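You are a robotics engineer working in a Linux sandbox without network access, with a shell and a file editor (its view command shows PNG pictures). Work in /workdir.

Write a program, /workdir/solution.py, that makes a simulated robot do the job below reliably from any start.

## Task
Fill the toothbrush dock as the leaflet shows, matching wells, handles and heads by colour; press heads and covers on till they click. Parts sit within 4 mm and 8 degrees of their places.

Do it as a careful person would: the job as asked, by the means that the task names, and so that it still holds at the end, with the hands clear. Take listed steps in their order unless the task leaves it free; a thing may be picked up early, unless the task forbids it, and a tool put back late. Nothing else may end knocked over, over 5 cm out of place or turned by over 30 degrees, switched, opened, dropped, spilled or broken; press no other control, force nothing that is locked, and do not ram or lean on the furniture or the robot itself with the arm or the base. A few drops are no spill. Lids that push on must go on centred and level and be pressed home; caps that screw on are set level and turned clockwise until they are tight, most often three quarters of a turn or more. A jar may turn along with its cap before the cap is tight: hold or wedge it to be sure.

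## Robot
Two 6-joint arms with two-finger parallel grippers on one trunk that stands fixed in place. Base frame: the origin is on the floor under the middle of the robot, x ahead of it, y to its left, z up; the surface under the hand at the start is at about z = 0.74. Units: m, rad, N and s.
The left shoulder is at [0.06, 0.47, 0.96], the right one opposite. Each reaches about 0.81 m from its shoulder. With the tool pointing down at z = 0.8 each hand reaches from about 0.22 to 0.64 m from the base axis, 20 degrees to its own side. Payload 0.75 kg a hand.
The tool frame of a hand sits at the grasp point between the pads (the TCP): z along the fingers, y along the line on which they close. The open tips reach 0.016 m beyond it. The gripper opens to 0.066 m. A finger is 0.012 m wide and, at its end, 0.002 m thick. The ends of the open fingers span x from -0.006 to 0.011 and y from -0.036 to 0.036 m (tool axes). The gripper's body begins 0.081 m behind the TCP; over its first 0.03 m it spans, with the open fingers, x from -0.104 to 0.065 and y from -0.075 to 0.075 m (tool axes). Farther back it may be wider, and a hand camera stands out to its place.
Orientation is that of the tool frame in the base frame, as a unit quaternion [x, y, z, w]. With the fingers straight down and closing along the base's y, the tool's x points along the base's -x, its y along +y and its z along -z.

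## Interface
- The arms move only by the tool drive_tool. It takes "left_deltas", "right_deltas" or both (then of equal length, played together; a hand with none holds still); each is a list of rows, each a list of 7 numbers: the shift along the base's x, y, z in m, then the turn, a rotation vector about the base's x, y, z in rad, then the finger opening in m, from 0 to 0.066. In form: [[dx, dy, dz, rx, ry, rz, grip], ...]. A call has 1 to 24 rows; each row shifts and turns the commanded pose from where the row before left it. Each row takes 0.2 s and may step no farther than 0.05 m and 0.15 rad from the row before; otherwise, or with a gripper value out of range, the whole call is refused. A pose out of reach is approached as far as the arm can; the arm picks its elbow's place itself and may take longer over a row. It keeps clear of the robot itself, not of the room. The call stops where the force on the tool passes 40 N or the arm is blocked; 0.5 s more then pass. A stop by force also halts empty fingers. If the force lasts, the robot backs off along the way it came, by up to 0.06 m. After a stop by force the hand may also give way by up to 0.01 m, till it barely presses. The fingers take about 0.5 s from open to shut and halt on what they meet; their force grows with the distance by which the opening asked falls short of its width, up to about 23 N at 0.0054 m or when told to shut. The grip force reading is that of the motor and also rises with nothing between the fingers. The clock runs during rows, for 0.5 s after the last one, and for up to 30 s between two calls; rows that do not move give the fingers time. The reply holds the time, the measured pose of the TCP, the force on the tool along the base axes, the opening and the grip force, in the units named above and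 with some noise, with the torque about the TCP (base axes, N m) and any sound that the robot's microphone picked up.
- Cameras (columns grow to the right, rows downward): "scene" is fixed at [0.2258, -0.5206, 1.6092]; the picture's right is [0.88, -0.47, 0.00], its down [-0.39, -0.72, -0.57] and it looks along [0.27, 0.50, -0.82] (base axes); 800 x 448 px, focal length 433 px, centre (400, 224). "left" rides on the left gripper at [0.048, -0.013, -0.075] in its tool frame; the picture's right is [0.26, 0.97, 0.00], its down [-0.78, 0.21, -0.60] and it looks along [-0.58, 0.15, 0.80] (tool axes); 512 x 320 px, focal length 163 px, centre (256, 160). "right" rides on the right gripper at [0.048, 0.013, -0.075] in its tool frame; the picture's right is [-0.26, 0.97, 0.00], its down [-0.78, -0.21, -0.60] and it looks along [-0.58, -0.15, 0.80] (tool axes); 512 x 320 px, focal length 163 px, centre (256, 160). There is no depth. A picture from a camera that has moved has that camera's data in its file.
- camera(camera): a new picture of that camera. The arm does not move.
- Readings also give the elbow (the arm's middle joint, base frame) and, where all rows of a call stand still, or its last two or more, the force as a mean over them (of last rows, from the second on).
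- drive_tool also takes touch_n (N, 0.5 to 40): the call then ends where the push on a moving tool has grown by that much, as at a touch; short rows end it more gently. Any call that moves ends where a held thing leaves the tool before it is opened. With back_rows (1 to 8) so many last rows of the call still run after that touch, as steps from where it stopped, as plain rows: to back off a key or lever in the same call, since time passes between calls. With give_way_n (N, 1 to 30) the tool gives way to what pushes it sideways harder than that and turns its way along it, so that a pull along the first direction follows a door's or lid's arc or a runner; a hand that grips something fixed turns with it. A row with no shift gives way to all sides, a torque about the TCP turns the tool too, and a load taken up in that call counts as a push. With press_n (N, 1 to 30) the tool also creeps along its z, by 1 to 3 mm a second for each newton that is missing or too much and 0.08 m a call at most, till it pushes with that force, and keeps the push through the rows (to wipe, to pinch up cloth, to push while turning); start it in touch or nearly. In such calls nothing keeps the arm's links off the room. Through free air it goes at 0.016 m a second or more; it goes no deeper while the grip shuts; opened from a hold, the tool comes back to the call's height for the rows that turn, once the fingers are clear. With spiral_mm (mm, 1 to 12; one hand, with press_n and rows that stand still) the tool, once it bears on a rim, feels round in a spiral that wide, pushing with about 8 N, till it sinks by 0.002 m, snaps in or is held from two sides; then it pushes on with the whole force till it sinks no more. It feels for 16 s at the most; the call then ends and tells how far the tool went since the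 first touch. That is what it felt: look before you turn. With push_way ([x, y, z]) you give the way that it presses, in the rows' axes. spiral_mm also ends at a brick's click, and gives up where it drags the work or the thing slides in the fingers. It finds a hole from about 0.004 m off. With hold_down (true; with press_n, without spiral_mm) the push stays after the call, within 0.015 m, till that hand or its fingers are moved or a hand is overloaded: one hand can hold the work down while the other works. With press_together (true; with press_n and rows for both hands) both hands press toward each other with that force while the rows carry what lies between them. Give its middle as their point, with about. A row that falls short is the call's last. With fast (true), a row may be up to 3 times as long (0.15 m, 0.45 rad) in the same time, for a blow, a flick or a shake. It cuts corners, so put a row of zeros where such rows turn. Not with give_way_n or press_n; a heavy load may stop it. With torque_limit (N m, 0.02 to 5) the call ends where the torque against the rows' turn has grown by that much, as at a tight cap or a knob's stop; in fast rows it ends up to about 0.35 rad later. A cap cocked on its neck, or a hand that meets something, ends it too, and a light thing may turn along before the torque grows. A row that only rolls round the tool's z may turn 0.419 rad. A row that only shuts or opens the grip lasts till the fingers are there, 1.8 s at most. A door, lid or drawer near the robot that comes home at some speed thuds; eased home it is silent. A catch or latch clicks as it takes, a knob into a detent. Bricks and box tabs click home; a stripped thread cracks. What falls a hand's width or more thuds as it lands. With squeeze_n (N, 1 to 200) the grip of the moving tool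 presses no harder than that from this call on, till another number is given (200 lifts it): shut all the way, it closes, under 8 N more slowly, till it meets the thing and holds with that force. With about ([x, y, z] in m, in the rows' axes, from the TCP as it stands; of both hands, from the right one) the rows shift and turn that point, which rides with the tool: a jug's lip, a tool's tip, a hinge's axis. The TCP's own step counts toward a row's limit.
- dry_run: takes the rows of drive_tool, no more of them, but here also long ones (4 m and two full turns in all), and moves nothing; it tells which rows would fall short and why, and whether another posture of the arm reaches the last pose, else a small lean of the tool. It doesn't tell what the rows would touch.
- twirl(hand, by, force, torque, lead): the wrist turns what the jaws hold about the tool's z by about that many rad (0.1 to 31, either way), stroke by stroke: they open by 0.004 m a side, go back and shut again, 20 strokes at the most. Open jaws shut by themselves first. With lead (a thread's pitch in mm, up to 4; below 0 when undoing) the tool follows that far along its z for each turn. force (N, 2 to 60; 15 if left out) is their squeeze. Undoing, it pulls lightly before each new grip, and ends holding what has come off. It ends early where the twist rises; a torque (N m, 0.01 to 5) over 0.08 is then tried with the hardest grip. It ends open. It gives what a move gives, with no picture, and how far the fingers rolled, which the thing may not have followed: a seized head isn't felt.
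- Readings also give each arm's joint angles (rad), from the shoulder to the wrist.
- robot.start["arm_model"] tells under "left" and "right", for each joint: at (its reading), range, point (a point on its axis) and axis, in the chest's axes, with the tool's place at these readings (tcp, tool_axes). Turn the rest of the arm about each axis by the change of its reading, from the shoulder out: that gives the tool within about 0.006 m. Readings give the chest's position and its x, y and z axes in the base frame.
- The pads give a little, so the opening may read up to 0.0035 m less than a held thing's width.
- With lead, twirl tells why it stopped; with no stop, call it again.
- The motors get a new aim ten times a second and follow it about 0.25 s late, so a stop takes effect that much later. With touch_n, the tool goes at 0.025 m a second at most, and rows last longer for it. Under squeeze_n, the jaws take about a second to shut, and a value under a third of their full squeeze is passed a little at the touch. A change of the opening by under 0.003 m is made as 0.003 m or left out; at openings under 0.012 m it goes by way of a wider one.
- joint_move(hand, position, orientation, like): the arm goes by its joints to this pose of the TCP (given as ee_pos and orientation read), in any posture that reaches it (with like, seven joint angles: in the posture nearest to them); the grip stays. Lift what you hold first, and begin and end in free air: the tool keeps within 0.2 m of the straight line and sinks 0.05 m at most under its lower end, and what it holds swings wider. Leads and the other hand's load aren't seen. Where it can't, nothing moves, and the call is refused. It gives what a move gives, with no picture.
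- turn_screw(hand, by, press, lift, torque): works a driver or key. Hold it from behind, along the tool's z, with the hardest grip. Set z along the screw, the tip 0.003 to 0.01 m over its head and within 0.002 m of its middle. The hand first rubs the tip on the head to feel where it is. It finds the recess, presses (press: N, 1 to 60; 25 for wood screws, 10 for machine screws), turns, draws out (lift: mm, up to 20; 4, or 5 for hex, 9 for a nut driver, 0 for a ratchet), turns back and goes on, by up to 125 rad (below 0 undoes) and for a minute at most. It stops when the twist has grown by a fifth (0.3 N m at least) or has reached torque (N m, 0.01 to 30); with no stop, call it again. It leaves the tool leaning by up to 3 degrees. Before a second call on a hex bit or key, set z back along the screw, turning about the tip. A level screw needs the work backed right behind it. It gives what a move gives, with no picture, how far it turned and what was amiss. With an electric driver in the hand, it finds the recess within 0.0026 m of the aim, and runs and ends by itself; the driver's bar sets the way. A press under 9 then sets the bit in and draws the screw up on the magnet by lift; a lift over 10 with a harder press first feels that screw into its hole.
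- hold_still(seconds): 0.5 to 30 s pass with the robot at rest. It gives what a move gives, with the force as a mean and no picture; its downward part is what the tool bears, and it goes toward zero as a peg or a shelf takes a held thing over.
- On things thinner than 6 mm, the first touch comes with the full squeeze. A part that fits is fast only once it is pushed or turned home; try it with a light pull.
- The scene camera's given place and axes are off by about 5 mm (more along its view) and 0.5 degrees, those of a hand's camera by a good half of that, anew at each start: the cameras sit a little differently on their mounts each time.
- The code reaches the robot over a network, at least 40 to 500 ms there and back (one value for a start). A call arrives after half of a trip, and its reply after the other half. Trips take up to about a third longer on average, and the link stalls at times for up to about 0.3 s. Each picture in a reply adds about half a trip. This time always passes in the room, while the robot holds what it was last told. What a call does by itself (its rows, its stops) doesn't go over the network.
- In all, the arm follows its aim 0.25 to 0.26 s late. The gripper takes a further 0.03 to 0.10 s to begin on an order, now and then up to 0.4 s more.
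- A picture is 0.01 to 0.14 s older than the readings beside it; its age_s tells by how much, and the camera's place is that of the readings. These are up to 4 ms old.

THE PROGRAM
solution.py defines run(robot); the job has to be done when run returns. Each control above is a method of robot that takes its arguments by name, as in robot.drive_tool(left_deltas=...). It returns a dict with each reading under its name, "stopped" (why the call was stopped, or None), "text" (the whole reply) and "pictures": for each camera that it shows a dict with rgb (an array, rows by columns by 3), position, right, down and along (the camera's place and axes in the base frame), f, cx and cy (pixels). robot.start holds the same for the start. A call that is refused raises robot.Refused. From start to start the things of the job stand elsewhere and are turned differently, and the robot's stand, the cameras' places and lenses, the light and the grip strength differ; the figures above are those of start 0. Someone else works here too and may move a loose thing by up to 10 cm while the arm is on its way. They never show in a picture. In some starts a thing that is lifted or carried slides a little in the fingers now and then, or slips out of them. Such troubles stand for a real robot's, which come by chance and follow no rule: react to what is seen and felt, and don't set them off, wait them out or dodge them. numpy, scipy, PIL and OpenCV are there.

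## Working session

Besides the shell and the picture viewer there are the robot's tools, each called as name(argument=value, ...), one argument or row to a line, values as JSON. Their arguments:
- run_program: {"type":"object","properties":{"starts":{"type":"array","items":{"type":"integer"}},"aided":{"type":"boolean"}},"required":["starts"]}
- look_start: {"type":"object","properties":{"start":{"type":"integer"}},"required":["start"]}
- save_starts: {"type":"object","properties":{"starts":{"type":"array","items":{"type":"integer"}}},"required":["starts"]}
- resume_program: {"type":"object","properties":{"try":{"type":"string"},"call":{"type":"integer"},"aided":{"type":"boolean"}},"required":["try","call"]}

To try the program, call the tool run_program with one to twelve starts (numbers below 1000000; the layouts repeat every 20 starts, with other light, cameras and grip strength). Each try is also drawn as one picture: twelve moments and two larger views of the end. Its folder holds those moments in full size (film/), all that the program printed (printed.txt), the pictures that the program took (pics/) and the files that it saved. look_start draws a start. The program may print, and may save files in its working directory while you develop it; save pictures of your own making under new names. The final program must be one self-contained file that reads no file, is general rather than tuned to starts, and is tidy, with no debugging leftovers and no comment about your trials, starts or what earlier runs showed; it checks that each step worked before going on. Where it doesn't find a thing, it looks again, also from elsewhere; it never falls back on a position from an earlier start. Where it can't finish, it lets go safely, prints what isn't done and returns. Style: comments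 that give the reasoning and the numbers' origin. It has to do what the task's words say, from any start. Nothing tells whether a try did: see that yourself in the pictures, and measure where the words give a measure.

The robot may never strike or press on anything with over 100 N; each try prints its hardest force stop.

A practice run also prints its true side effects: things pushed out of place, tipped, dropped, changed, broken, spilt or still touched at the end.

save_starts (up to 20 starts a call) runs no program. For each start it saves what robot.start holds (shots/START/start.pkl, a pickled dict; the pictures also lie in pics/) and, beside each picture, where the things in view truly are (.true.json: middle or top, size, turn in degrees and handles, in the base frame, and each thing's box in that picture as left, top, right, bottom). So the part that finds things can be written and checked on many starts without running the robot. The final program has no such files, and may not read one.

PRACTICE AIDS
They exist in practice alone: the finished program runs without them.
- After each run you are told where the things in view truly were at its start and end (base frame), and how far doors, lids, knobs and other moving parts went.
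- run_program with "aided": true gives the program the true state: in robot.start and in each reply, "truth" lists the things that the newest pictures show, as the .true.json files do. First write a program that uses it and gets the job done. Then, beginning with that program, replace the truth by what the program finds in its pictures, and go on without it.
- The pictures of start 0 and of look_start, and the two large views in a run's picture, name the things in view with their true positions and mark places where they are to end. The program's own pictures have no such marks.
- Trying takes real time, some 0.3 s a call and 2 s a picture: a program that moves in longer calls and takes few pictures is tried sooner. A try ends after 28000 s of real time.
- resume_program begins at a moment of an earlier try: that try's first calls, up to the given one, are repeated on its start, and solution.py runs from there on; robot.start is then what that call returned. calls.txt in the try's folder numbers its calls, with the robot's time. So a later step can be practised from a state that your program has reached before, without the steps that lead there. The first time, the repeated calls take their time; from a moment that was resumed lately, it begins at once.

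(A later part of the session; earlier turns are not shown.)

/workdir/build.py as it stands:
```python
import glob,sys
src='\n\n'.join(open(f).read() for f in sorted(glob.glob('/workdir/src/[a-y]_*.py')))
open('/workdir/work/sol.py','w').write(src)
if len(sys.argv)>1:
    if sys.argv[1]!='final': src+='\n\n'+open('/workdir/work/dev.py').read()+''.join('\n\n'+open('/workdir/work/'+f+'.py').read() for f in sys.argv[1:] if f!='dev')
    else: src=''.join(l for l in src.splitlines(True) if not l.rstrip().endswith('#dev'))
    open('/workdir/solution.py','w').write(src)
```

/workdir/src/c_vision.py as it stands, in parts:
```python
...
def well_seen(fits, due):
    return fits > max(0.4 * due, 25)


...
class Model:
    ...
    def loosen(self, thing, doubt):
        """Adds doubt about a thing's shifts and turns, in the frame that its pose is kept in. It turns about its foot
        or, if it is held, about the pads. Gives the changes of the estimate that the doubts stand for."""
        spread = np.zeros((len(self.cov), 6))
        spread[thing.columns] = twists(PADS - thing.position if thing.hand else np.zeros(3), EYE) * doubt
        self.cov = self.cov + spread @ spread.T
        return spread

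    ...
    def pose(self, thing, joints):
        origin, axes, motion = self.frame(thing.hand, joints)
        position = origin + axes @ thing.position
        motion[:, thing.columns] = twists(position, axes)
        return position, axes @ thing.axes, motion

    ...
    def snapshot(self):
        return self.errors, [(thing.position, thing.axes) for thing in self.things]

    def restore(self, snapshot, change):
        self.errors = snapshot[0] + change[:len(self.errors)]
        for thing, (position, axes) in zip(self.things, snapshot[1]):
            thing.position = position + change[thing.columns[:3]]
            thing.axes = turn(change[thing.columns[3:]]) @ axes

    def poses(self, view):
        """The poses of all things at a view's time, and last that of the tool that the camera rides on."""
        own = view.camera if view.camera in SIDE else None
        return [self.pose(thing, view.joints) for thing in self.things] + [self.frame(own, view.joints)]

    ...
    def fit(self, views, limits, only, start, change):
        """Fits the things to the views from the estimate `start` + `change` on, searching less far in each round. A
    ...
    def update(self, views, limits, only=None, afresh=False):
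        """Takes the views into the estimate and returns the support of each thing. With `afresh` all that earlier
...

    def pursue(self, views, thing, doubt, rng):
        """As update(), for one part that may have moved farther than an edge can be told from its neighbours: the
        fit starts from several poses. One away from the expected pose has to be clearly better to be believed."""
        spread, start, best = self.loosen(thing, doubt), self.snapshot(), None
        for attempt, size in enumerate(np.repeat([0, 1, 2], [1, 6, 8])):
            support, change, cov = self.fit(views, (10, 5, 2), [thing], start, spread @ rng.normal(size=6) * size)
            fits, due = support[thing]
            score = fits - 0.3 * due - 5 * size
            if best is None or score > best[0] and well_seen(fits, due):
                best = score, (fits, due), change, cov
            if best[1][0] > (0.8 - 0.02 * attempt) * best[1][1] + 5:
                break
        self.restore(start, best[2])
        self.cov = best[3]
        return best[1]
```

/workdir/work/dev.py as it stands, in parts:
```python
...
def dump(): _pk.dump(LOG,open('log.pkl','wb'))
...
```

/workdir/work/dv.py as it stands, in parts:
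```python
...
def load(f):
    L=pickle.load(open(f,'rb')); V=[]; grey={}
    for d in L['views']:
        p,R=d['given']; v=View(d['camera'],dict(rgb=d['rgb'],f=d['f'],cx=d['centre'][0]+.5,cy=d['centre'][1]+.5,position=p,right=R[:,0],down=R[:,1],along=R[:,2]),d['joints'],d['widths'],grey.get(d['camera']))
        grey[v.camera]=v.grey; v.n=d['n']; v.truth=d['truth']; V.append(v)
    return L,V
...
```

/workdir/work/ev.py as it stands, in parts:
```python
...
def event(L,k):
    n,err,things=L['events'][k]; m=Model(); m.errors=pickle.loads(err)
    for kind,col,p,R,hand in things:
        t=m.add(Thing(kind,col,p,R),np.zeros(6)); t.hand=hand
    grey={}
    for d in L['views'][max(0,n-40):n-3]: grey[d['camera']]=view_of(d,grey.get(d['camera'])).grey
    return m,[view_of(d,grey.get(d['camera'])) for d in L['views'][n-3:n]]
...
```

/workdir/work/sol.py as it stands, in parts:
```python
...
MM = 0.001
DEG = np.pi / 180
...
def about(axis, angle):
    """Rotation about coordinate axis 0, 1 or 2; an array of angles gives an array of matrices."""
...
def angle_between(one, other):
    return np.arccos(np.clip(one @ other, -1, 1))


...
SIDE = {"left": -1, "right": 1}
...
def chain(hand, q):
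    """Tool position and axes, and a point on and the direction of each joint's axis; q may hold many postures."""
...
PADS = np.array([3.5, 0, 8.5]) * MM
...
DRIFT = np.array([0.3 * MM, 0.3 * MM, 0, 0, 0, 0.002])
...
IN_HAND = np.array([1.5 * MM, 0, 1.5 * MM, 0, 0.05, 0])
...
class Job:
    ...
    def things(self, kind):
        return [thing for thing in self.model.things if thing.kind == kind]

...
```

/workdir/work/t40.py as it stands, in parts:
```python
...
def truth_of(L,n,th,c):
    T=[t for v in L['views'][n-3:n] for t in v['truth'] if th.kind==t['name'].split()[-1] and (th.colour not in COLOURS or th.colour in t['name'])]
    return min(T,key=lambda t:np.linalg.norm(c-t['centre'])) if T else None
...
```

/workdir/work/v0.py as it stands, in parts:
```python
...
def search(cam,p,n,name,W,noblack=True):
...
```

```bash
cd /workdir; cat work/ev.py work/ew.py work/t22.py work/t40.py
```

```text
"""ev.py RUN EVENT... : draws the model over the three views of an inspect; no EVENT lists them"""
from dv import *
def view_of(d,grey=None):
    p,R=d['given']; return View(d['camera'],dict(rgb=d['rgb'],f=d['f'],cx=d['centre'][0]+.5,cy=d['centre'][1]+.5,position=p,right=R[:,0],down=R[:,1],along=R[:,2]),d['joints'],d['widths'],grey)
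def event(L,k):
    n,err,things=L['events'][k]; m=Model(); m.errors=pickle.loads(err)
    for kind,col,p,R,hand in things:
        t=m.add(Thing(kind,col,p,R),np.zeros(6)); t.hand=hand
    grey={}
    for d in L['views'][max(0,n-40):n-3]: grey[d['camera']]=view_of(d,grey.get(d['camera'])).grey
    return m,[view_of(d,grey.get(d['camera'])) for d in L['views'][n-3:n]]
def crop(m,v,im,sc,centre,half=(150,100)):
    c=v.project(centre[None])[0][0]; c=np.clip(c,half,np.array(v.rgb.shape[1::-1])-half).astype(int)
    return im[(c[1]-half[1])*sc:(c[1]+half[1])*sc,(c[0]-half[0])*sc:(c[0]+half[0])*sc]
if __name__=='__main__':
    L=pickle.load(open(f'../runs/{sys.argv[1]}/log.pkl','rb'))
    ims=[]
    for k in map(int,sys.argv[2:]):
        m,V=event(L,k); dock=[t for t in m.things if t.kind=='dock'][0]
        for v in V:
            m.aim(v); im=draw(m,v,2); ims.append(crop(m,v,im,2,dock.position+.12*UP,(130,130)))
    grid(ims,3)
"""ew.py RUN EVENT...: full hand views with overlay"""
from ev import *
L=pickle.load(open(f'../runs/{sys.argv[1]}/log.pkl','rb')); ims=[]
for k in map(int,sys.argv[2:]):
    m,V=event(L,k)
    for v in V[:2]:
        m.aim(v); ims.append(cv2.resize(draw(m,v,2),None,fx=.8,fy=.8,interpolation=cv2.INTER_AREA))
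    print(k,V[0].focal,V[1].focal,V[2].focal,'\n',m.errors[:17]*1e3,'\n',m.errors[17:34]*1e3)
grid(ims,2)
# dry planning of the whole job on truth models
from dv import *
import sol, json, glob
def truth_model(s):
    T={}
    for f in glob.glob(f'/workdir/shots/{s}/pics/*.true.json'):
        for t in json.load(open(f))['things']: T[(t['name'],tuple(t['centre']))]=t
    m=Model()
    for t in T.values():
        th=from_truth(t)
        if th: m.add(th,np.zeros(6))
    for b in m.things:
        if b.kind=='board':
            spots=np.reshape([(h.position-b.position)@b.axes for h in m.things if h.kind=='head'],(-1,3))
            a=spots[(np.abs(spots)<[.1,.065,.02]).all(1),1]
            if len(a): b.pegs=PEGS*[1,-np.sign(a.mean()),1,1]
    return m
def dry(m,name):
    job=Job.__new__(Job); job.model=m; job.rng=np.random.default_rng(0); job.mishaps=0
    class R: joints={h:stance(h,*PARK) for h in SIDE}
    job.rig=R; out=[]
    def move(part,seat,plan,stop):
        if stop:
            part.position,part.axes=stop[0],frame_along(stop[1]); out.append('[%s %.1f %s]'%(plan.hand[0].upper(),plan.cost,'up' if stop[1][2]>.5 else 'lie'))
        else:
            part.position,w=seat.pose(); part.axes=EYE; part.seat=seat
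            out.append('%s%s%s %.1f/%.0f'%(part.kind[:2],(part.colour or seat.carrier.colour[0])[0],plan.hand[0].upper(),plan.cost,angle_between(-plan.hold.ways[0],UP)/DEG))
    job.move=move; t0=time.time()
    for kind in STEPS:
        try: job.make_room(kind); job.step(kind)
        except Trouble as e: out.append('TROUBLE %s(missing %d)'%(kind,len(job.missing(kind))))
    print(name,*out,'%.0fs'%(time.time()-t0),sep=', ',flush=True)
if __name__=='__main__':
    for i in sys.argv[1:]: dry(truth_model(int(i)),i)
"""replay in-hand looks with a perturbed prior: t40.py KIND RUN..."""
from ev import *
def truth_of(L,n,th,c):
    T=[t for v in L['views'][n-3:n] for t in v['truth'] if th.kind==t['name'].split()[-1] and (th.colour not in COLOURS or th.colour in t['name'])]
    return min(T,key=lambda t:np.linalg.norm(c-t['centre'])) if T else None
def replay(L,k,rng,reps=3):
    out=[]
    for r in range(reps):
        m,V=event(L,k); m.cov[:40,:40]*=0.03**2
        held=[t for t in m.things if t.hand][0]
        for t in m.things: m.loosen(t,DRIFT)
        R=about(1,rng.normal()*2.5*DEG); held.position=PADS+R@(held.position-PADS)+rng.normal(size=3)*[2,0,2]*MM; held.axes=R@held.axes
        m.update(V,(10,5,2),only=[t for t in m.things if t is not held]); t0=time.time()
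        s=m.pursue(V,held,IN_HAND+[0,.3*MM,0,.01,0,.01],rng)
        p,R,_=m.pose(held,V[0].joints); out.append(np.r_[p,R[:,2],s,time.time()-t0])
    out=np.array(out); c=out[:,:3].mean(0)+out[:,3:6].mean(0)*held.length/2
    t=truth_of(L,L['events'][k][0],held,c)
    return m,V,held,out,t,c
if __name__=='__main__':
  for run in sys.argv[2:]:
    L=pickle.load(open(f'../runs/{run}/log.pkl','rb')); rng=np.random.default_rng(0)
    for k,e in enumerate(L['events']):
        if any(t[0]==sys.argv[1] and t[4] for t in e[2]):
            m,V,held,o,t,c=replay(L,k,rng)
            print(run,k,'foot sd %.2f'%(np.linalg.norm(o[:,:3].std(0))*1e3),'tilt',np.arccos(o[:,5])/DEG,t and t['tilt'],'sup',o[:,6:8].mean(0).astype(int),t and (c-t['centre'])*1e3,'%.1fs'%o[:,8].mean())
```

```bash
cd /workdir && cp -r src work/src_ctx6 && grep -v "settle\|^    [a-z]* [a-z]* \[\|strength\|^    cover\|^    pump\|^    board" runs/019_start8/debug.txt | sed -n '/event 38/,/event 47/p' | cut -c1-220 | head -90
```

```text
   event 38
   vs truth yellow head [ 0.1  1.2 -0.7] tilt 0.2/1 [0.895, 0.963] hold [15.3 -0.  22.4]
   vs truth yellow handle [-1.1  1.8  0.5] tilt 0.1/0 [0.752, 0.891] hold 
  stage 14 [-0.6 -0.4 11. ] [-0.5 -1.1 -0.5]
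  stage 10 [ 0.   0.9 10.4] [1.8 2.5 1.2]
  push 5 [-1.  -0.4  9.2] [-1.4 -1.4  3.6]
  push 10 [-2.1 -0.7  5.3] [1.3 0.2 7. ]
  push 15 [-1.3 -0.7  3.7] [-1.  -0.1 12.2]
  !! 474 heard: snap
  push 20 [-1.6 -0.8 -0.7] [-0.3 -1.2 16.2]
  look yellow head [116 116] yellow handle [164 214] | low:
   event 39
   vs truth yellow head [-0.5  1.7 -0.2] tilt 0.6/0 [0.873, 0.941] hold 
   vs truth yellow handle [-0.6  1.8  0.5] tilt 0.1/0 [0.752, 0.891] hold 
  final [-0.4 -0.3  0.1] tilt 0.5 clicked True
fit cover right t 1037 cost 1.41 slant 90 [61.5  0.   8.5] q [ 0.9  0.9  1.3  0.8 -0.8 -0.6]
  look cover [113 138] | low:
   event 40
   vs truth cover [-0.3  1.1 -1.4] tilt 89.9/90 [0.738, 0.768] hold 
  width 24.2
  look cover [ 44 159] green handle [110 122] | low: cover [ 44 159]
   event 41
   vs truth cover [-17.1  -4.9  -5.9] tilt 1.4/38 [0.955, 1.04] hold [63.3 -0.8  7.8]
   vs truth green handle [-0.6  1.1  0.4] tilt 0.1/0 [0.752, 0.891] hold 
  look cover [ 65 151] green handle [107 121] | low:
   event 42
   vs truth cover [-21.8  -6.7  -8.4] tilt 7.4/39 [0.95, 1.035] hold [66.  -0.8 -3.3]
   vs truth green handle [-0.5  1.   0.4] tilt 0.1/0 [0.752, 0.891] hold 
  stage 72 [-1.   1.3 67.6] [ 0.2 -1.5 -1.3]
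  stage 13 [-0.8  2.4 14.2] [ 2.   3.1 -0.2]
  stage 5 [-1.4  0.2  2.4] [-0.7 -0.3 -1.5]
  push 5 [-2.   0.6 -1.1] [-0.4 -0.1  0.9]
  push 10 [ -5.9  -1.5 -20.5] [1.3 2.4 1.9]
  push 15 [ -1.6  -8.  -43.4] [-0.3 -0.2  7.7]
  push 20 [ -0.4  -4.3 -50.1] [-0.3  0.1 18.7]
  push 25 [ -0.5  -2.3 -50.4] [-0.8 -0.8 26.9]
  push 30 [ -0.9  -1.5 -50.8] [ 2.   2.1 29.7]
  look cover [26 78] green handle [  2 108] | low: green handle [  2 108] green head [ 0 24] yellow head [ 9 39] cover [26 78]
   event 43
   vs truth cover [-17.   -5.2 -11.5] tilt 5.0/43 [0.826, 0.908] hold [67.2 -0.8  3.9]
   vs truth green handle [ 8.5  4.  -0.6] tilt 0.1/9 [0.752, 0.893] hold 
TROUBLE the green handle is not where it was
revise dock [ 501 1063] board [194 246] board [357 407] blue handle [434 713] pink handle [462 698] green handle [126 601] yellow handle [400 740] pump [902 993] blue head [303 329] pink head [313 339] green head [  5 26
  gone green handle
  gone green head
  worst fit 0.57 afresh False
survey t 1228 15 things; missing [('cover', None)]
TROUBLE not all parts are in sight
revise dock [482 967] board [279 312] board [358 402] blue handle [451 656] pink handle [381 561] yellow handle [371 583] pump [ 937 1032] blue head [335 361] pink head [267 304] yellow head [229 266] cover [154 459] cov
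  worst fit 0.59 afresh False
survey t 1316 15 things; missing [('cover', None)]
aside cover right t 1316 cost 0.36 slant 85 [68.5 -0.4 12.5] q [ 0.5  0.9  1.7 -1.3 -1.3  0.5] [420. -60. 740.] [0. 0. 1.]
  look cover [ 76 154] | low:
   event 44
   vs truth cover [  1.3 -18.4  -7.7] tilt 0.4/31 [0.791, 0.879] hold [69.5 -0.4 13.5]
  look cover [ 31 186] | low: cover [ 31 186]
   event 45
   vs truth cover [ 1.3 12.1 28.3] tilt 1.6/90 [0.736, 0.77] hold 
TROUBLE the cover is not where it was
revise dock [408 861] board [396 438] board [345 396] blue handle [399 646] pink handle [384 554] yellow handle [368 591] pump [ 961 1081] blue head [311 343] pink head [245 291] yellow head [276 310] cover [145 563] cov
  gone cover
  worst fit 0.64 afresh False
survey t 1458 15 things; missing [('cover', None)]
fit green handle left t 1458 cost 2.73 slant 70 [68.3  0.  26.9] q [ 0.9  1.1  1.1  1.4 -0.8 -1.2]
  look green handle [131 174] | low:
   event 46
   vs truth green handle [0.3 0.3 0.8] tilt 8.6/8 [0.752, 0.893] hold 
  width 25.0
  !! 657 right hand out of reach, approached as far as the arm can: row 17 (row 17: the arm can't take that pose from this posture; short by 0.007 m and 0.035 rad)
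keys {'right hand out of reach, approached as far as the arm can'}
  look green handle [140 196] dock [ 95 198] | low: green head [ 4 53]
   event 47
```

```bash
cd /workdir && grep -n "TROUBLE\|^fit\|^aside\|^survey\|!!" runs/019_start8/debug.txt | grep -v "snap\|click" | cut -c1-200 | head -70; cat work/dv.py
```

```text
40:survey t 92 16 things; missing []
41:fit green handle left t 92 cost 0.49 slant 40 [65.9  0.  82.8] q [ 0.7  0.9  1.  -0.1  0.6 -0. ]
71:fit pink handle left t 178 cost 0.12 slant 30 [45.   0.  76.6] q [ 0.7  0.9  1.  -0.1  0.7 -0. ]
93:TROUBLE the left hand does not get to its place
96:survey t 326 16 things; missing []
97:fit pink handle left t 326 cost 0.08 slant 30 [46.3 -0.5 76.2] q [ 0.7  0.9  1.  -0.1  0.7 -0. ]
118:fit yellow handle left t 366 cost 1.45 slant 70 [94.7  0.  41.7] q [ 1.   1.1  0.9  1.5 -0.7 -1.4]
143:fit blue handle left t 422 cost 0.03 slant 30 [45.   0.  76.6] q [ 0.6  0.8  1.2 -0.1  0.6 -0. ]
170:aside cover right t 480 cost 3.51 slant 120 [ 69.   0. -26.] q [ 0.9  0.8  1.4 -0.7  0.7  1.4] [378. -60. 753.] [1. 0. 0.]
178:  !! 229 heard: thud
186:aside cover right t 537 cost 2.97 slant 70 [67.9  0.  34.8] q [ 0.7  0.6  2.3 -0.1 -1.   0. ] [ 420. -120.  740.] [0. 0. 1.]
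190:TROUBLE the cover is not where it was
195:survey t 647 15 things; missing [('cover', None)]
196:TROUBLE not all parts are in sight
200:survey t 729 15 things; missing [('cover', None)]
201:fit pink head right t 729 cost 1.08 slant 60 [20.  0. 18.] q [ 0.9  1.   0.8 -0.7  0.4  0.8]
231:fit green head right t 796 cost 0.50 slant 50 [18.1  0.  20.7] q [ 0.8  0.9  1.  -0.5  0.5  0.6]
264:aside blue head right t 862 cost 0.49 slant 30 [13.  0. 25.] q [ 0.9  0.9  1.2 -0.1  0.5  0.1] [450.  30. 740.] [0. 0. 1.]
276:fit blue head left t 903 cost 0.32 slant 20 [10.   0.  26.4] q [ 0.6  0.8  0.9 -0.1  1.1 -0.1]
308:fit yellow head right t 975 cost 0.45 slant 40 [15.7  0.  23.1] q [ 0.7  0.8  1.1 -0.   0.6  0.1]
339:fit cover right t 1037 cost 1.41 slant 90 [61.5  0.   8.5] q [ 0.9  0.9  1.3  0.8 -0.8 -0.6]
375:TROUBLE the green handle is not where it was
391:survey t 1228 15 things; missing [('cover', None)]
392:TROUBLE not all parts are in sight
401:survey t 1316 15 things; missing [('cover', None)]
402:aside cover right t 1316 cost 0.36 slant 85 [68.5 -0.4 12.5] q [ 0.5  0.9  1.7 -1.3 -1.3  0.5] [420. -60. 740.] [0. 0. 1.]
409:TROUBLE the cover is not where it was
421:survey t 1458 15 things; missing [('cover', None)]
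422:fit green handle left t 1458 cost 2.73 slant 70 [68.3  0.  26.9] q [ 0.9  1.1  1.1  1.4 -0.8 -1.2]
429:  !! 657 right hand out of reach, approached as far as the arm can: row 17 (row 17: the arm can't take that pose from this posture; short by 0.007 m and 0.035 rad)
435:TROUBLE the green head is not where it was
436:TROUBLE the left hand finds no free way
454:survey t 1619 14 things; missing [('head', 'green'), ('cover', None)]
455:TROUBLE not all parts are in sight
471:survey t 1710 14 things; missing [('head', 'green'), ('cover', None)]
472:TROUBLE not all parts are in sight
488:survey t 1791 14 things; missing [('head', 'green'), ('cover', None)]
489:aside green handle left t 1791 cost 0.02 slant 70 [73.  -1.1 18.6] q [ 0.5  0.5  2.5 -0.5 -1.2 -0.1] [390. 240. 740.] [0. 0. 1.]
496:fit cover right t 1830 cost 2.06 slant 90 [71.5  0.   8.5] q [ 0.8  1.   1.1  0.2 -0.5 -0.2]
569:TROUBLE the cover does not go in
579:survey t 2064 16 things; missing []
580:fit cover right t 2064 cost 0.50 slant 88 [70.5 -0.1  7.4] q [ 0.8  1.   1.1  0.4 -0.5 -0.4]
608:aside cover right t 2130 cost 1.34 slant 80 [60.6  0.  18.6] q [ 0.8  0.8  2.  -0.3 -1.1  0.1] [420. -30. 740.] [0. 0. 1.]
622:fit cover right t 2192 cost 0.33 slant 40 [39.8  0.  47.4] q [ 0.7  0.8  1.  -0.1  0.7  0.1]
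660:aside cover right t 2284 cost 1.65 slant 80 [60.6  0.  18.6] q [ 0.8  0.8  2.  -0.3 -1.1  0.1] [420. -30. 740.] [0. 0. 1.]
674:fit cover left t 2339 cost 0.14 slant 30 [31.5  0.  53.2] q [ 0.6  0.7  1.1 -0.   0.8 -0.2]
707:fit pump right t 2410 cost 4.48 slant 70 [86.7  0.  41.6] q [ 0.6  0.7  1.7 -0.  -0.5 -0. ]
717:  !! 1077 stopped in row 7 (right hand): the held thing left the tool; the commanded pose is now the measured one
719:TROUBLE the right arm fell short: stopped in row 7 (right hand): the held thing left the tool; the commanded pose is now the measured one
734:survey t 2536 14 things; missing [('head', 'green'), ('cover', None)]
735:TROUBLE not all parts are in sight
743:survey t 2614 15 things; missing [('cover', None)]
744:aside pump left t 2614 cost 2.34 slant 80 [64.6  0.  19.3] q [ 0.9  0.8  1.9 -0.3 -1.   0. ] [420.   0. 740.] [0. 0. 1.]
756:fit pump right t 2674 cost 0.12 slant 30 [41.5  0.  70.5] q [ 0.6  0.8  1.2  0.   0.6 -0. ]
"""offline helpers"""
from sol import *
import pickle,sys,time
np.set_printoptions(precision=2,suppress=True,linewidth=200)
def q6(r,h): return np.delete(np.array(r[h+'_joint angles']),2)
def mkview(c,r,p): return View(c,p,{h:q6(r,h) for h in SIDE},{h:r[h+'_width'] for h in SIDE})
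def draw(m,v,sc=2,limit=2):
    im=cv2.resize(np.ascontiguousarray(v.rgb[:,:,::-1]),None,fx=sc,fy=sc,interpolation=cv2.INTER_CUBIC)
    e=m.measure(v,m.cov*0,limit,None)
    if e is None: return im
    px=m.linearise(v,e)[0]
    for p,f,o,b,l in zip(px,e.found,e.offset,e.blocked,e.looks):
        c=(0,255,0) if f and abs(o)<.5 else (0,255,255) if f and abs(o)<1 else (255,0,255) if f else (128,128,128) if b or l=='white' else (0,0,255)
        cv2.circle(im,tuple(((p+.5)*sc-.5).round().astype(int).tolist()),1,c,-1)
    return im
def grid(ims,cols=2,f='z.png'):
    h=max(i.shape[0] for i in ims);w=max(i.shape[1] for i in ims)
    ims=[np.pad(i,((0,h-i.shape[0]),(0,w-i.shape[1]),(0,0))) for i in ims]; ims+=[ims[0]*0]*(-len(ims)%cols)
    cv2.imwrite('/workdir/work/'+f,np.vstack([np.hstack(ims[i:i+cols]) for i in range(0,len(ims),cols)]))
def from_truth(t):
    n=t['name']; c=np.array(t['centre'],float); Z=about(2,t.get('yaw',0)*DEG)
    if n=='toothbrush dock': return Thing('dock',COLOURS,[*c[:2],TABLE],Z)
    if 'board' in n: return Thing('board',None,[*c[:2],TABLE],Z)
    kind=n.split()[-1]
    if kind not in PROFILES: return None
    th=Thing(kind,n.split()[0] if kind in('handle','head') else None,c,Z@about(1,t['tilt']*DEG))
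    th.position=c-th.axes[:,2]*th.length/2
    if t['tilt']==0: th.position[2]=t['foot_top_z'][0]
    return th
def side(v,p,R,L,sc=6,w=22):
    """picture on the plane through the axis that faces the camera"""
    a=R[:,2]; e=unit(np.cross(a,v.position-p)); zz,xx=np.mgrid[L/MM+8:-8:-1/sc,-w:w:1/sc]
    px=v.project(p+zz[...,None]*MM*a+xx[...,None]*MM*e)[0].astype(np.float32)
    im=cv2.remap(np.ascontiguousarray(v.rgb[:,:,::-1]),px,None,cv2.INTER_CUBIC)
    for z in range(0,int(L/MM)+8,5):
        y=int((L/MM+8-z)*sc); cv2.line(im,(0,y),(12 if z%10 else 22,y),(0,0,0),1)
        if z%10==0: cv2.putText(im,str(z),(2,y-2),0,.35,(0,0,200),1)
    return im
def load(f):
    L=pickle.load(open(f,'rb')); V=[]; grey={}
    for d in L['views']:
        p,R=d['given']; v=View(d['camera'],dict(rgb=d['rgb'],f=d['f'],cx=d['centre'][0]+.5,cy=d['centre'][1]+.5,position=p,right=R[:,0],down=R[:,1],along=R[:,2]),d['joints'],d['widths'],grey.get(d['camera']))
        grey[v.camera]=v.grey; v.n=d['n']; v.truth=d['truth']; V.append(v)
    return L,V
import glob
SURV=sorted(glob.glob('/workdir/runs/006*/log.pkl')+glob.glob('/workdir/runs/009*/log.pkl'))
```

```bash
cd /workdir && python3 - <<'E'
import re,glob
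# held looks whose modelled tilt and true tilt differ
for f in sorted(glob.glob('runs/01[489]_*/debug.txt')):
    out=[]
    for l in open(f):
        m=re.search(r'vs truth (.*?) \[.*tilt ([\d.]+)/(\d+).*hold \[(.*)\]',l)
        if m and (float(m[2])>4 or abs(float(m[2])-int(m[3]))>3) and float(m[2])<80: out.append((m[1],m[2],m[3]))
    fin=[float(re.search(r'tilt ([\d.]+)',l)[1]) for l in open(f) if l.startswith('  final')]
    print(f[5:-10],out,'max final tilt',max(fin or [0]))
E
sed -n 71,96p runs/019_start8/debug.txt | cut -c1-160
```

```text
014_start1 [('green head', '0.2', '5')] max final tilt 1.6
014_start14 [('pump', '7.6', '6'), ('pump', '1.4', '5'), ('pump', '2.5', '6')] max final tilt 1.7
014_start2 [] max final tilt 1.3
014_start7 [('cover', '6.6', '6'), ('cover', '8.9', '8'), ('cover', '7.4', '7'), ('cover', '9.4', '8'), ('cover', '8.8', '8'), ('cover', '8.5', '8'), ('cover', '9.3', '8'), ('cover', '4.6', '5'), ('pump', '0.9', '5'), ('pump', '1.0', '5'), ('pump', '0.4', '4'), ('pump', '0.1', '4'), ('pump', '0.1', '4'), ('pump', '0.5', '4'), ('pump', '0.2', '4')] max final tilt 1.5
018_start0 [] max final tilt 1.3
018_start11 [] max final tilt 1.4
018_start12 [('pink head', '5.9', '1')] max final tilt 1.3
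018_start3 [] max final tilt 1.5
018_start4 [] max final tilt 1.3
018_start6 [] max final tilt 1.9
018_start8 [('pink head', '4.9', '0'), ('pink head', '1.5', '5')] max final tilt 1.0
018_start9 [] max final tilt 1.8
019_start10 [] max final tilt 2.0
019_start13 [] max final tilt 0.9
019_start15 [('cover', '4.4', '4')] max final tilt 0.9
019_start16 [] max final tilt 1.0
019_start17 [] max final tilt 1.6
019_start18 [] max final tilt 1.5
019_start19 [('blue head', '4.6', '0')] max final tilt 1.3
019_start3 [] max final tilt 1.2
019_start5 [] max final tilt 1.2
019_start7 [] max final tilt 1.6
019_start8 [('cover', '1.4', '38'), ('cover', '7.4', '39'), ('cover', '5.0', '43'), ('cover', '0.4', '31'), ('green handle', '4.1', '4')] max final tilt 1.8
019_start9 [] max final tilt 1.8
fit pink handle left t 178 cost 0.12 slant 30 [45.   0.  76.6] q [ 0.7  0.9  1.  -0.1  0.7 -0. ]
  look pink handle [158 167] | low:
   event 4
   vs truth pink handle [-0.4  1.9  0.4] tilt 0.1/0 [0.748, 0.887] hold 
    settle [2.4 0.  1.1]
    settle [-0.9  1.4 -1.4]
    settle [1.7 0.5 0.8]
    settle [-1.9  0.4 -0.7]
    settle [ 0.9 -0.1  0.9]
  width 25.4
  look pink handle [196 249] dock [227 301] | low:
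   event 5
   vs truth pink handle [-1.3  1.9  0.6] tilt 0.4/1 [0.788, 0.927] hold [46.2 -0.5 76.1]
   vs truth dock [-0.6  2.  -0. ] tilt 0.0/0 [0.74, 0.776] hold 
    settle [-1.   0.6  7.1]
    settle [ 1.6 -0.   1.4]
    settle [-1.5 -0.1 -0.2]
    settle [-1.   1.2 -1.9]
    settle [ 0.9 -1.9  1.6]
    settle [-0.8  1.9 -2.5]
    settle [ 1.3 -0.5  2.8]
    settle [-1.7 -0.9 -1.2]
TROUBLE the left hand does not get to its place
revise dock [630 984] board [303 351] board [254 294] blue handle [392 564] pink handle [761 863] green handle [729 960] yellow handle [555 648] pump [671 772] 
  worst fit 0.72 afresh False
survey t 326 16 things; missing []
```

```bash
cd /workdir/work && cat > t52.py <<'E'
"""overshoot statistics of short corrective moves"""
from dv import *
rows=[]
for f in sorted(glob.glob('/workdir/runs/01[89]_*/log.pkl')):
    L=pickle.load(open(f,'rb')); R=[]
    for hand,q0,path,q1,tr,cmd,n in L['moves']:
        g=path[-1]; d=np.linalg.norm(chain(hand,g)[0]-chain(hand,q0)[0])
        if d<0.005 and len(path)==1: R.append(np.r_[SIDE[hand],g-q0,q1-g,np.linalg.norm(chain(hand,g)[0]-chain(hand,q1)[0]),g])
    R=np.array(R); rows.append(R)
    out=[]
    for s in (-1,1):
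        r=R[R[:,0]==s]; out.append(np.array([ (np.sign(r[:,1+j])*r[:,7+j])[np.abs(r[:,1+j])>0.0008].mean() for j in range(6)])*1e3)
    print(f[14:-8],len(R),'over L',out[0].round(1),'R',out[1].round(1),'miss rms %.2f'%(np.sqrt((R[:,13]**2).mean())*1e3))
    del L
pickle.dump(rows,open('t52.pkl','wb'))
E
cd .. && python3 build.py && cd work && python3 t52.py
```

```text
018_start0 61 over L [ 0.4 -1.8  1.7  0.   0.9  0.2] R [-1.2 -0.9 -1.  -1.1 -1.7 -1.1] miss rms 1.81
018_start11 53 over L [-0.5 -1.5 -1.5  0.3  0.9  0. ] R [-0.6  0.8 -1.4 -2.2 -2.5 -3.6] miss rms 1.74
018_start12 72 over L [-1.3 -2.4  0.3 -1.1 -1.  -0.2] R [ 0.9 -0.7  0.2  0.7  1.3  0.2] miss rms 2.50
018_start3 41 over L [-0.3 -0.7  0.8 -1.4  1.2 -2.1] R [nan nan nan nan nan nan] miss rms 1.96
018_start4 56 over L [-0.9 -2.  -1.1 -0.6 -0.2 -0.3] R [ 0.4 -0.2  1.8 -1.5  1.9 -0.8] miss rms 2.34
018_start6 59 over L [ 0.6 -0.9 -0.8 -2.9  0.5 -2. ] R [ 0.2 -0.5 -0.1 -0.6 -0.8  0.2] miss rms 1.64
018_start8 46 over L [-0.7 -0.5  0.6  0.4 -0.5 -0.4] R [-0.9 -1.9 -4.3 -4.2 -2.5 -0.4] miss rms 1.89
018_start9 52 over L [ 0.7 -0.7 -1.2 -0.1  0.8 -1.1] R [ -1.5  -2.3  -7.4 -15.1  -6.  -14.8] miss rms 2.36
019_start10 69 over L [-0.5 -0.6  0.   2.5  1.3 -0.8] R [-0.6 -1.7 -0.6 -0.7 -0.6 -1.6] miss rms 2.01
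019_start13 71 over L [ 1.7 -2.3  0.7 -1.6  0.6 -0.9] R [-1.  -1.5 -2.9 -3.8 -0.1 -3.2] miss rms 1.93
019_start15 57 over L [-0.1 -0.5  2.2 -0.5 -0.3  0.7] R [-1.1 -0.7  1.7  0.3 -0.3  0. ] miss rms 1.89
019_start16 76 over L [-1.3 -1.  -0.   0.5 -0.6  1.1] R [-1.6 -0.6  1.  -0.8  1.1 -0.9] miss rms 2.10
019_start17 63 over L [-0.4 -0.7 -1.2 -0.9 -0.5  0.1] R [-0.3 -1.   0.3 -2.8 -0.2 -1.9] miss rms 1.92
019_start18 72 over L [-0.2 -0.8  1.1  0.6  0.7 -0.2] R [-0.6  0.   0.4 -2.   0.3 -0.4] miss rms 1.85
019_start19 122 over L [ 0.7 -0.7 -1.3  0.8  0.4  1.6] R [ 0.9 -1.3 -2.8 -3.1 -0.1 -2.8] miss rms 2.18
019_start3 63 over L [-1.1 -1.7 -1.6 -0.5 -0.1 -1.7] R [-1.8 -0.4 -0.4 -0.7  2.5 -0.2] miss rms 1.89
019_start5 50 over L [-0.1 -1.4 -3.3 -4.6 -0.4 -3.5] R [-1.3 -0.9  0.2 -4.2  1.2 -1.9] miss rms 2.06
019_start7 60 over L [ 0.2 -1.7  0.9  0.9 -0.4  1.8] R [ 0.4  0.4  1.4 -3.4 -0.4 -1.7] miss rms 2.21
019_start8 96 over L [-1.  -0.6  1.3  0.4 -0.8 -0.6] R [-1.3 -1.2 -1.4  0.5 -0.  -0.4] miss rms 1.97
019_start9 64 over L [-0.2 -1.9 -0.9 -1.3  1.  -2.6] R [-1.1 -1.3 -0.8 -0.6 -0.8 -0.8] miss rms 1.68/workdir/work/t52.py:12: RuntimeWarning: Mean of empty slice.
  r=R[R[:,0]==s]; out.append(np.array([ (np.sign(r[:,1+j])*r[:,7+j])[np.abs(r[:,1+j])>0.0008].mean() for j in range(6)])*1e3)
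numpy/_core/_methods.py:144: RuntimeWarning: invalid value encountered in scalar divide
  ret = ret.dtype.type(ret / rcount)
```

```bash
cd /workdir && python3 - <<'E'
import re
p='src/c_vision.py'; s=open(p).read()
a=s.index('    def pursue(self')
s=s[:a]+'''    def pursue(self, views, thing, doubt, rng):
        """As update(), for one part that may have moved farther than an edge can be told from its neighbours: the
        fit starts from several poses. One away from the expected pose has to be clearly better to be believed. A held
        part may also have swung far round between the pads; that is tried where nothing near fits well."""
        spread, start, best = self.loosen(thing, doubt), self.snapshot(), None
        guesses = [(size, 0) for size in np.repeat([0, 1, 2], [1, 6, 8])]
        guesses += [(0, way * swung) for swung in np.arange(10, 80, 7) * DEG for way in (1, -1) if thing.hand]
        for attempt, (size, swung) in enumerate(guesses):
            self.restore(start, 0 * spread[:, 0])
            if swung:
                thing.position, thing.axes = PADS + about(1, swung) @ (thing.position - PADS), about(1, swung) @ thing.axes
            support, _, cov = self.fit(views, (10, 5, 2), [thing], self.snapshot(), spread @ rng.normal(size=6) * size)
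            fits, due = support[thing]
            score = fits - 0.3 * due - 5 * size - 15 * bool(swung)
            if best is None or score > best[0] and well_seen(fits, due):
                best = score, (fits, due), self.snapshot(), cov
            if best[1][0] > max(0.8 - 0.02 * attempt, 0.55) * best[1][1] + 5:
                break
        self.restore(best[2], 0 * spread[:, 0])
        self.cov = best[3]
        return best[1]
'''
open(p,'w').write(s)
E
python3 build.py && cd work && cat > t53.py <<'E'
"""t53.py RUN EVENT...: replay an in-hand look, as is and with the prior swung"""
from t40 import *
L=pickle.load(open(f'../runs/{sys.argv[1]}/log.pkl','rb')); rng=np.random.default_rng(0)
ks=list(map(int,sys.argv[3:])) or [k for k,e in enumerate(L['events']) if any(t[4] for t in e[2])]
for k in ks:
  for sw in eval(sys.argv[2]):
    m,V=event(L,k); m.cov[:40,:40]*=0.03**2
    held=[t for t in m.things if t.hand][0]; p0=held.position.copy(); a0=held.axes[:,2].copy()
    for t in m.things: m.loosen(t,DRIFT)
    R=about(1,sw*DEG); held.position=PADS+R@(held.position-PADS); held.axes=R@held.axes
    m.update(V,(10,5,2),only=[t for t in m.things if t is not held]); t0=time.time()
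    s=m.pursue(V,held,IN_HAND+[0,.3*MM,0,.01,0,.01],rng)
    p,R,_=m.pose(held,V[0].joints); c=p+R[:,2]*held.length/2; t=truth_of(L,L['events'][k][0],held,c)
    print(k,held,sw,'tilt %.1f/%s'%(np.arccos(R[2,2])/DEG,t and t['tilt']),np.int_(s),'%.2f'%(s[0]/s[1]),t and (c-t['centre'])*1e3,'moved %.1f'%(np.linalg.norm(held.position-p0)*1e3),'%.1fs'%(time.time()-t0))
E
python3 t53.py 019_start8 "[0]" 41 42 43 44; python3 t53.py 019_start16 "[25,-45]" | awk 'NR%4<2' | head -40
```

```text
41 cover 0 tilt 35.5/38 [110 164] 0.67 [-3.13  0.48 -2.77] moved 41.4 2.4s
42 cover 0 tilt 42.9/39 [108 159] 0.68 [-2.79  1.07 -2.01] moved 57.2 3.0s
43 cover 0 tilt 8.2/43 [31 70] 0.44 [-14.89  -4.58 -11.45] moved 4.5 3.6s
44 cover 0 tilt 21.7/31 [103 172] 0.60 [-0.3  -7.05 -7.43] moved 26.8 2.0s
1 yellow handle 25 tilt 0.5/1 [210 264] 0.80 [-3.43 -0.26  0.84] moved 0.1 2.0s
2 yellow handle -45 tilt 0.1/1 [189 251] 0.75 [-3.94 -0.21  0.23] moved 0.1 2.4s
5 green handle 25 tilt 0.5/1 [200 257] 0.78 [-2.89 -0.86  0.34] moved 0.4 2.1s
6 green handle -45 tilt 0.0/1 [183 266] 0.69 [-2.95 -0.51 -0.61] moved 0.7 2.4s
9 pink handle 25 tilt 0.5/1 [227 278] 0.82 [-3.34 -0.36 -0.06] moved 0.2 2.1s
10 pink handle -45 tilt 0.3/0 [217 281] 0.77 [-2.97 -0.74  0.32] moved 0.1 2.4s
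13 blue handle 25 tilt 0.5/0 [199 254] 0.78 [-2.93 -0.93 -0.18] moved 0.9 2.0s
14 blue handle -45 tilt 0.4/1 [174 240] 0.72 [-4.13 -0.94  0.65] moved 0.3 2.5s
17 green head 25 tilt 15.0/1 [45 65] 0.69 [ 0.    2.91 -0.26] moved 2.7 1.0s
18 green head -45 tilt 9.6/2 [39 58] 0.67 [-5.69 -2.19 -0.59] moved 2.0 1.8s
21 pink head 25 tilt 12.4/1 [48 66] 0.73 [ 0.68  3.11 -0.28] moved 2.7 0.9s
22 pink head -45 tilt 7.4/1 [48 61] 0.79 [-4.36 -1.32 -1.44] moved 1.7 1.7s
25 blue head 25 tilt 16.2/1 [43 52] 0.83 [ 1.77  4.09 -0.54] moved 2.5 0.5s
26 blue head -45 tilt 5.7/1 [47 54] 0.87 [-3.99 -1.79 -0.59] moved 1.1 2.0s
29 yellow head 25 tilt 11.0/1 [46 59] 0.78 [ 0.22  2.55 -1.76] moved 1.7 0.7s
32 yellow head -45 tilt 6.0/0 [76 88] 0.86 [-5.86  1.58 -0.54] moved 0.8 1.8s
33 yellow head 25 tilt 9.8/1 [72 88] 0.82 [-0.77 -3.18 -0.31] moved 2.0 0.3s
36 cover -45 tilt 1.2/0 [ 63 101] 0.62 [-2.46  1.19 -1.15] moved 2.5 2.4s
39 cover 25 tilt 1.3/1 [109 147] 0.74 [-2.64 -0.99 -1.91] moved 0.2 2.0s
40 cover -45 tilt 0.3/2 [104 145] 0.72 [-2.95 -1.01 -2.08] moved 1.0 2.4s
43 cover 25 tilt 1.6/1 [114 161] 0.71 [-4.25 -0.25 -4.1 ] moved 0.2 2.0s
44 cover -45 tilt 3.8/1 [112 161] 0.70 [-3.52  1.82 -1.08] moved 4.9 2.2s
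47 cover 25 tilt 97.7/91 [64 99] 0.65 [-3.36 -1.46  1.19] moved 7.0 1.5s
50 cover -45 tilt 6.9/2 [101 169] 0.60 [-1.17 -4.26 -0.64] moved 11.3 2.4s
51 cover 25 tilt 0.2/1 [142 177] 0.80 [-3.87 -0.1  -1.21] moved 0.9 2.1s
54 cover -45 tilt 1.7/1 [114 145] 0.79 [-3.67 -0.91 -1.51] moved 0.7 2.6s
55 cover 25 tilt 1.1/1 [112 150] 0.75 [-3.84 -0.72 -1.29] moved 1.3 2.0s
58 pump -45 tilt 5.5/1 [107 183] 0.58 [-2.15 -2.34 -0.42] moved 10.2 2.8s
59 pump 25 tilt 0.2/0 [177 218] 0.81 [-4.51 -0.15  0.05] moved 0.4 2.3s
```

```bash
cd /workdir && python3 - <<'E'
p='src/c_vision.py'; s=open(p).read()
a=s.index('    def pursue(self')
s=s[:a]+'''    def pursue(self, views, thing, doubt, rng):
        """As update(), for one part that may have moved farther than an edge can be told from its neighbours: the
        fit starts from several poses. One away from the expected pose has to be clearly better to be believed. A held
        part may also have swung far round between the pads; that is tried where nothing near fits well."""
        spread, start, best = self.loosen(thing, doubt), self.snapshot(), None
        guesses = [(size, 0) for size in np.repeat([0, 1, 2], [1, 6, 8])]
        guesses += [(0, way * swung) for swung in np.arange(10, 80, 7) * DEG for way in (1, -1) if thing.hand]
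        for attempt, (size, swung) in enumerate(guesses):
            self.restore(start, 0 * spread[:, 0])
            if swung:
                thing.position, thing.axes = PADS + about(1, swung) @ (thing.position - PADS), about(1, swung) @ thing.axes
            support, _, cov = self.fit(views, (10, 5, 2), [thing], self.snapshot(), spread @ rng.normal(size=6) * size)
            fits, due = support[thing]
            score = fits - 0.3 * due - 5 * size - 15 * bool(swung)
            if best is None or score > best[0] and well_seen(fits, due):
                best = score, (fits, due), self.snapshot(), cov
            if best[1][0] > max(0.8 - 0.02 * attempt, 0.55) * best[1][1] + 5:
                break
        self.restore(best[2], 0 * spread[:, 0])
        # The expected pose holds each fit back, so a part that has turned far is followed on from where it is now.
        if angle_between(start[1][self.things.index(thing)][1][:, 2], thing.axes[:, 2]) > 3 * DEG and rounds:
            return self.pursue(views, thing, doubt * 0, rng, rounds - 1)
        self.cov = best[3]
        return best[1]
'''.replace('doubt, rng):','doubt, rng, rounds=5):').replace('doubt * 0','doubt')
open(p,'w').write(s)
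E
python3 build.py && cd work && python3 t53.py 019_start8 "[0]" 41 42 43 44; python3 t53.py 019_start16 "[25,-45]" | awk 'NR%4<2' | tail -n +9
```

```text
41 cover 0 tilt 37.2/38 [152 179] 0.85 [-1.31  0.98 -0.91] moved 44.4 2.6s
42 cover 0 tilt 38.4/39 [157 179] 0.88 [ 0.15  1.35 -0.24] moved 57.1 3.3s
43 cover 0 tilt 43.7/43 [72 98] 0.73 [ 0.48  2.05 -1.31] moved 49.3 7.7s
44 cover 0 tilt 30.3/31 [188 209] 0.90 [-0.74  1.08 -0.94] moved 42.2 2.8s
17 green head 25 tilt 7.6/1 [57 62] 0.92 [-1.55  1.13  0.27] moved 0.8 1.1s
18 green head -45 tilt 0.4/2 [54 58] 0.93 [-3.13  0.32 -0.08] moved 0.1 1.9s
21 pink head 25 tilt 5.6/1 [58 64] 0.91 [-0.67  1.54 -0.3 ] moved 0.8 1.0s
22 pink head -45 tilt 0.6/1 [57 62] 0.92 [-2.02  0.62 -0.88] moved 0.1 1.8s
25 blue head 25 tilt 7.2/1 [51 51] 1.00 [-0.73  1.5  -0.06] moved 0.7 0.6s
26 blue head -45 tilt 1.1/1 [52 55] 0.95 [-2.62 -0.46 -0.11] moved 0.2 1.9s
29 yellow head 25 tilt 2.3/1 [59 65] 0.91 [-2.34  0.   -1.23] moved 0.2 0.8s
32 yellow head -45 tilt 1.1/0 [82 91] 0.90 [-3.63 -0.62 -0.21] moved 0.3 2.0s
33 yellow head 25 tilt 2.4/1 [83 92] 0.90 [-2.8  -1.21 -0.15] moved 0.5 0.5s
36 cover -45 tilt 2.3/0 [ 97 122] 0.80 [-3.42  0.48 -1.05] moved 0.4 2.9s
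39 cover 25 tilt 1.6/1 [115 144] 0.80 [-2.58 -1.01 -1.91] moved 0.2 2.3s
40 cover -45 tilt 0.9/2 [ 99 142] 0.70 [-2.98 -1.03 -1.69] moved 0.1 3.2s
43 cover 25 tilt 1.0/1 [125 163] 0.77 [-3.99 -0.18 -4.27] moved 0.8 2.6s
44 cover -45 tilt 0.3/1 [122 152] 0.80 [-3.19  0.12 -0.55] moved 0.8 3.2s
47 cover 25 tilt 91.1/91 [ 90 105] 0.86 [-3.2  -1.75 -0.99] moved 1.2 1.9s
50 cover -45 tilt 1.9/2 [138 170] 0.81 [-4.31 -0.19 -1.17] moved 0.5 3.1s
51 cover 25 tilt 0.1/1 [137 174] 0.79 [-3.73 -0.23 -0.87] moved 0.5 2.6s
54 cover -45 tilt 2.0/1 [114 145] 0.79 [-3.54 -0.97 -1.46] moved 0.2 2.9s
55 cover 25 tilt 0.5/1 [115 150] 0.77 [-3.82 -0.75 -1.12] moved 1.0 2.5s
58 pump -45 tilt 0.8/1 [177 214] 0.83 [-3.98  0.22 -0.48] moved 0.1 3.1s
59 pump 25 tilt 0.3/0 [181 223] 0.81 [-4.54 -0.26  0.09] moved 0.3 2.5s
```

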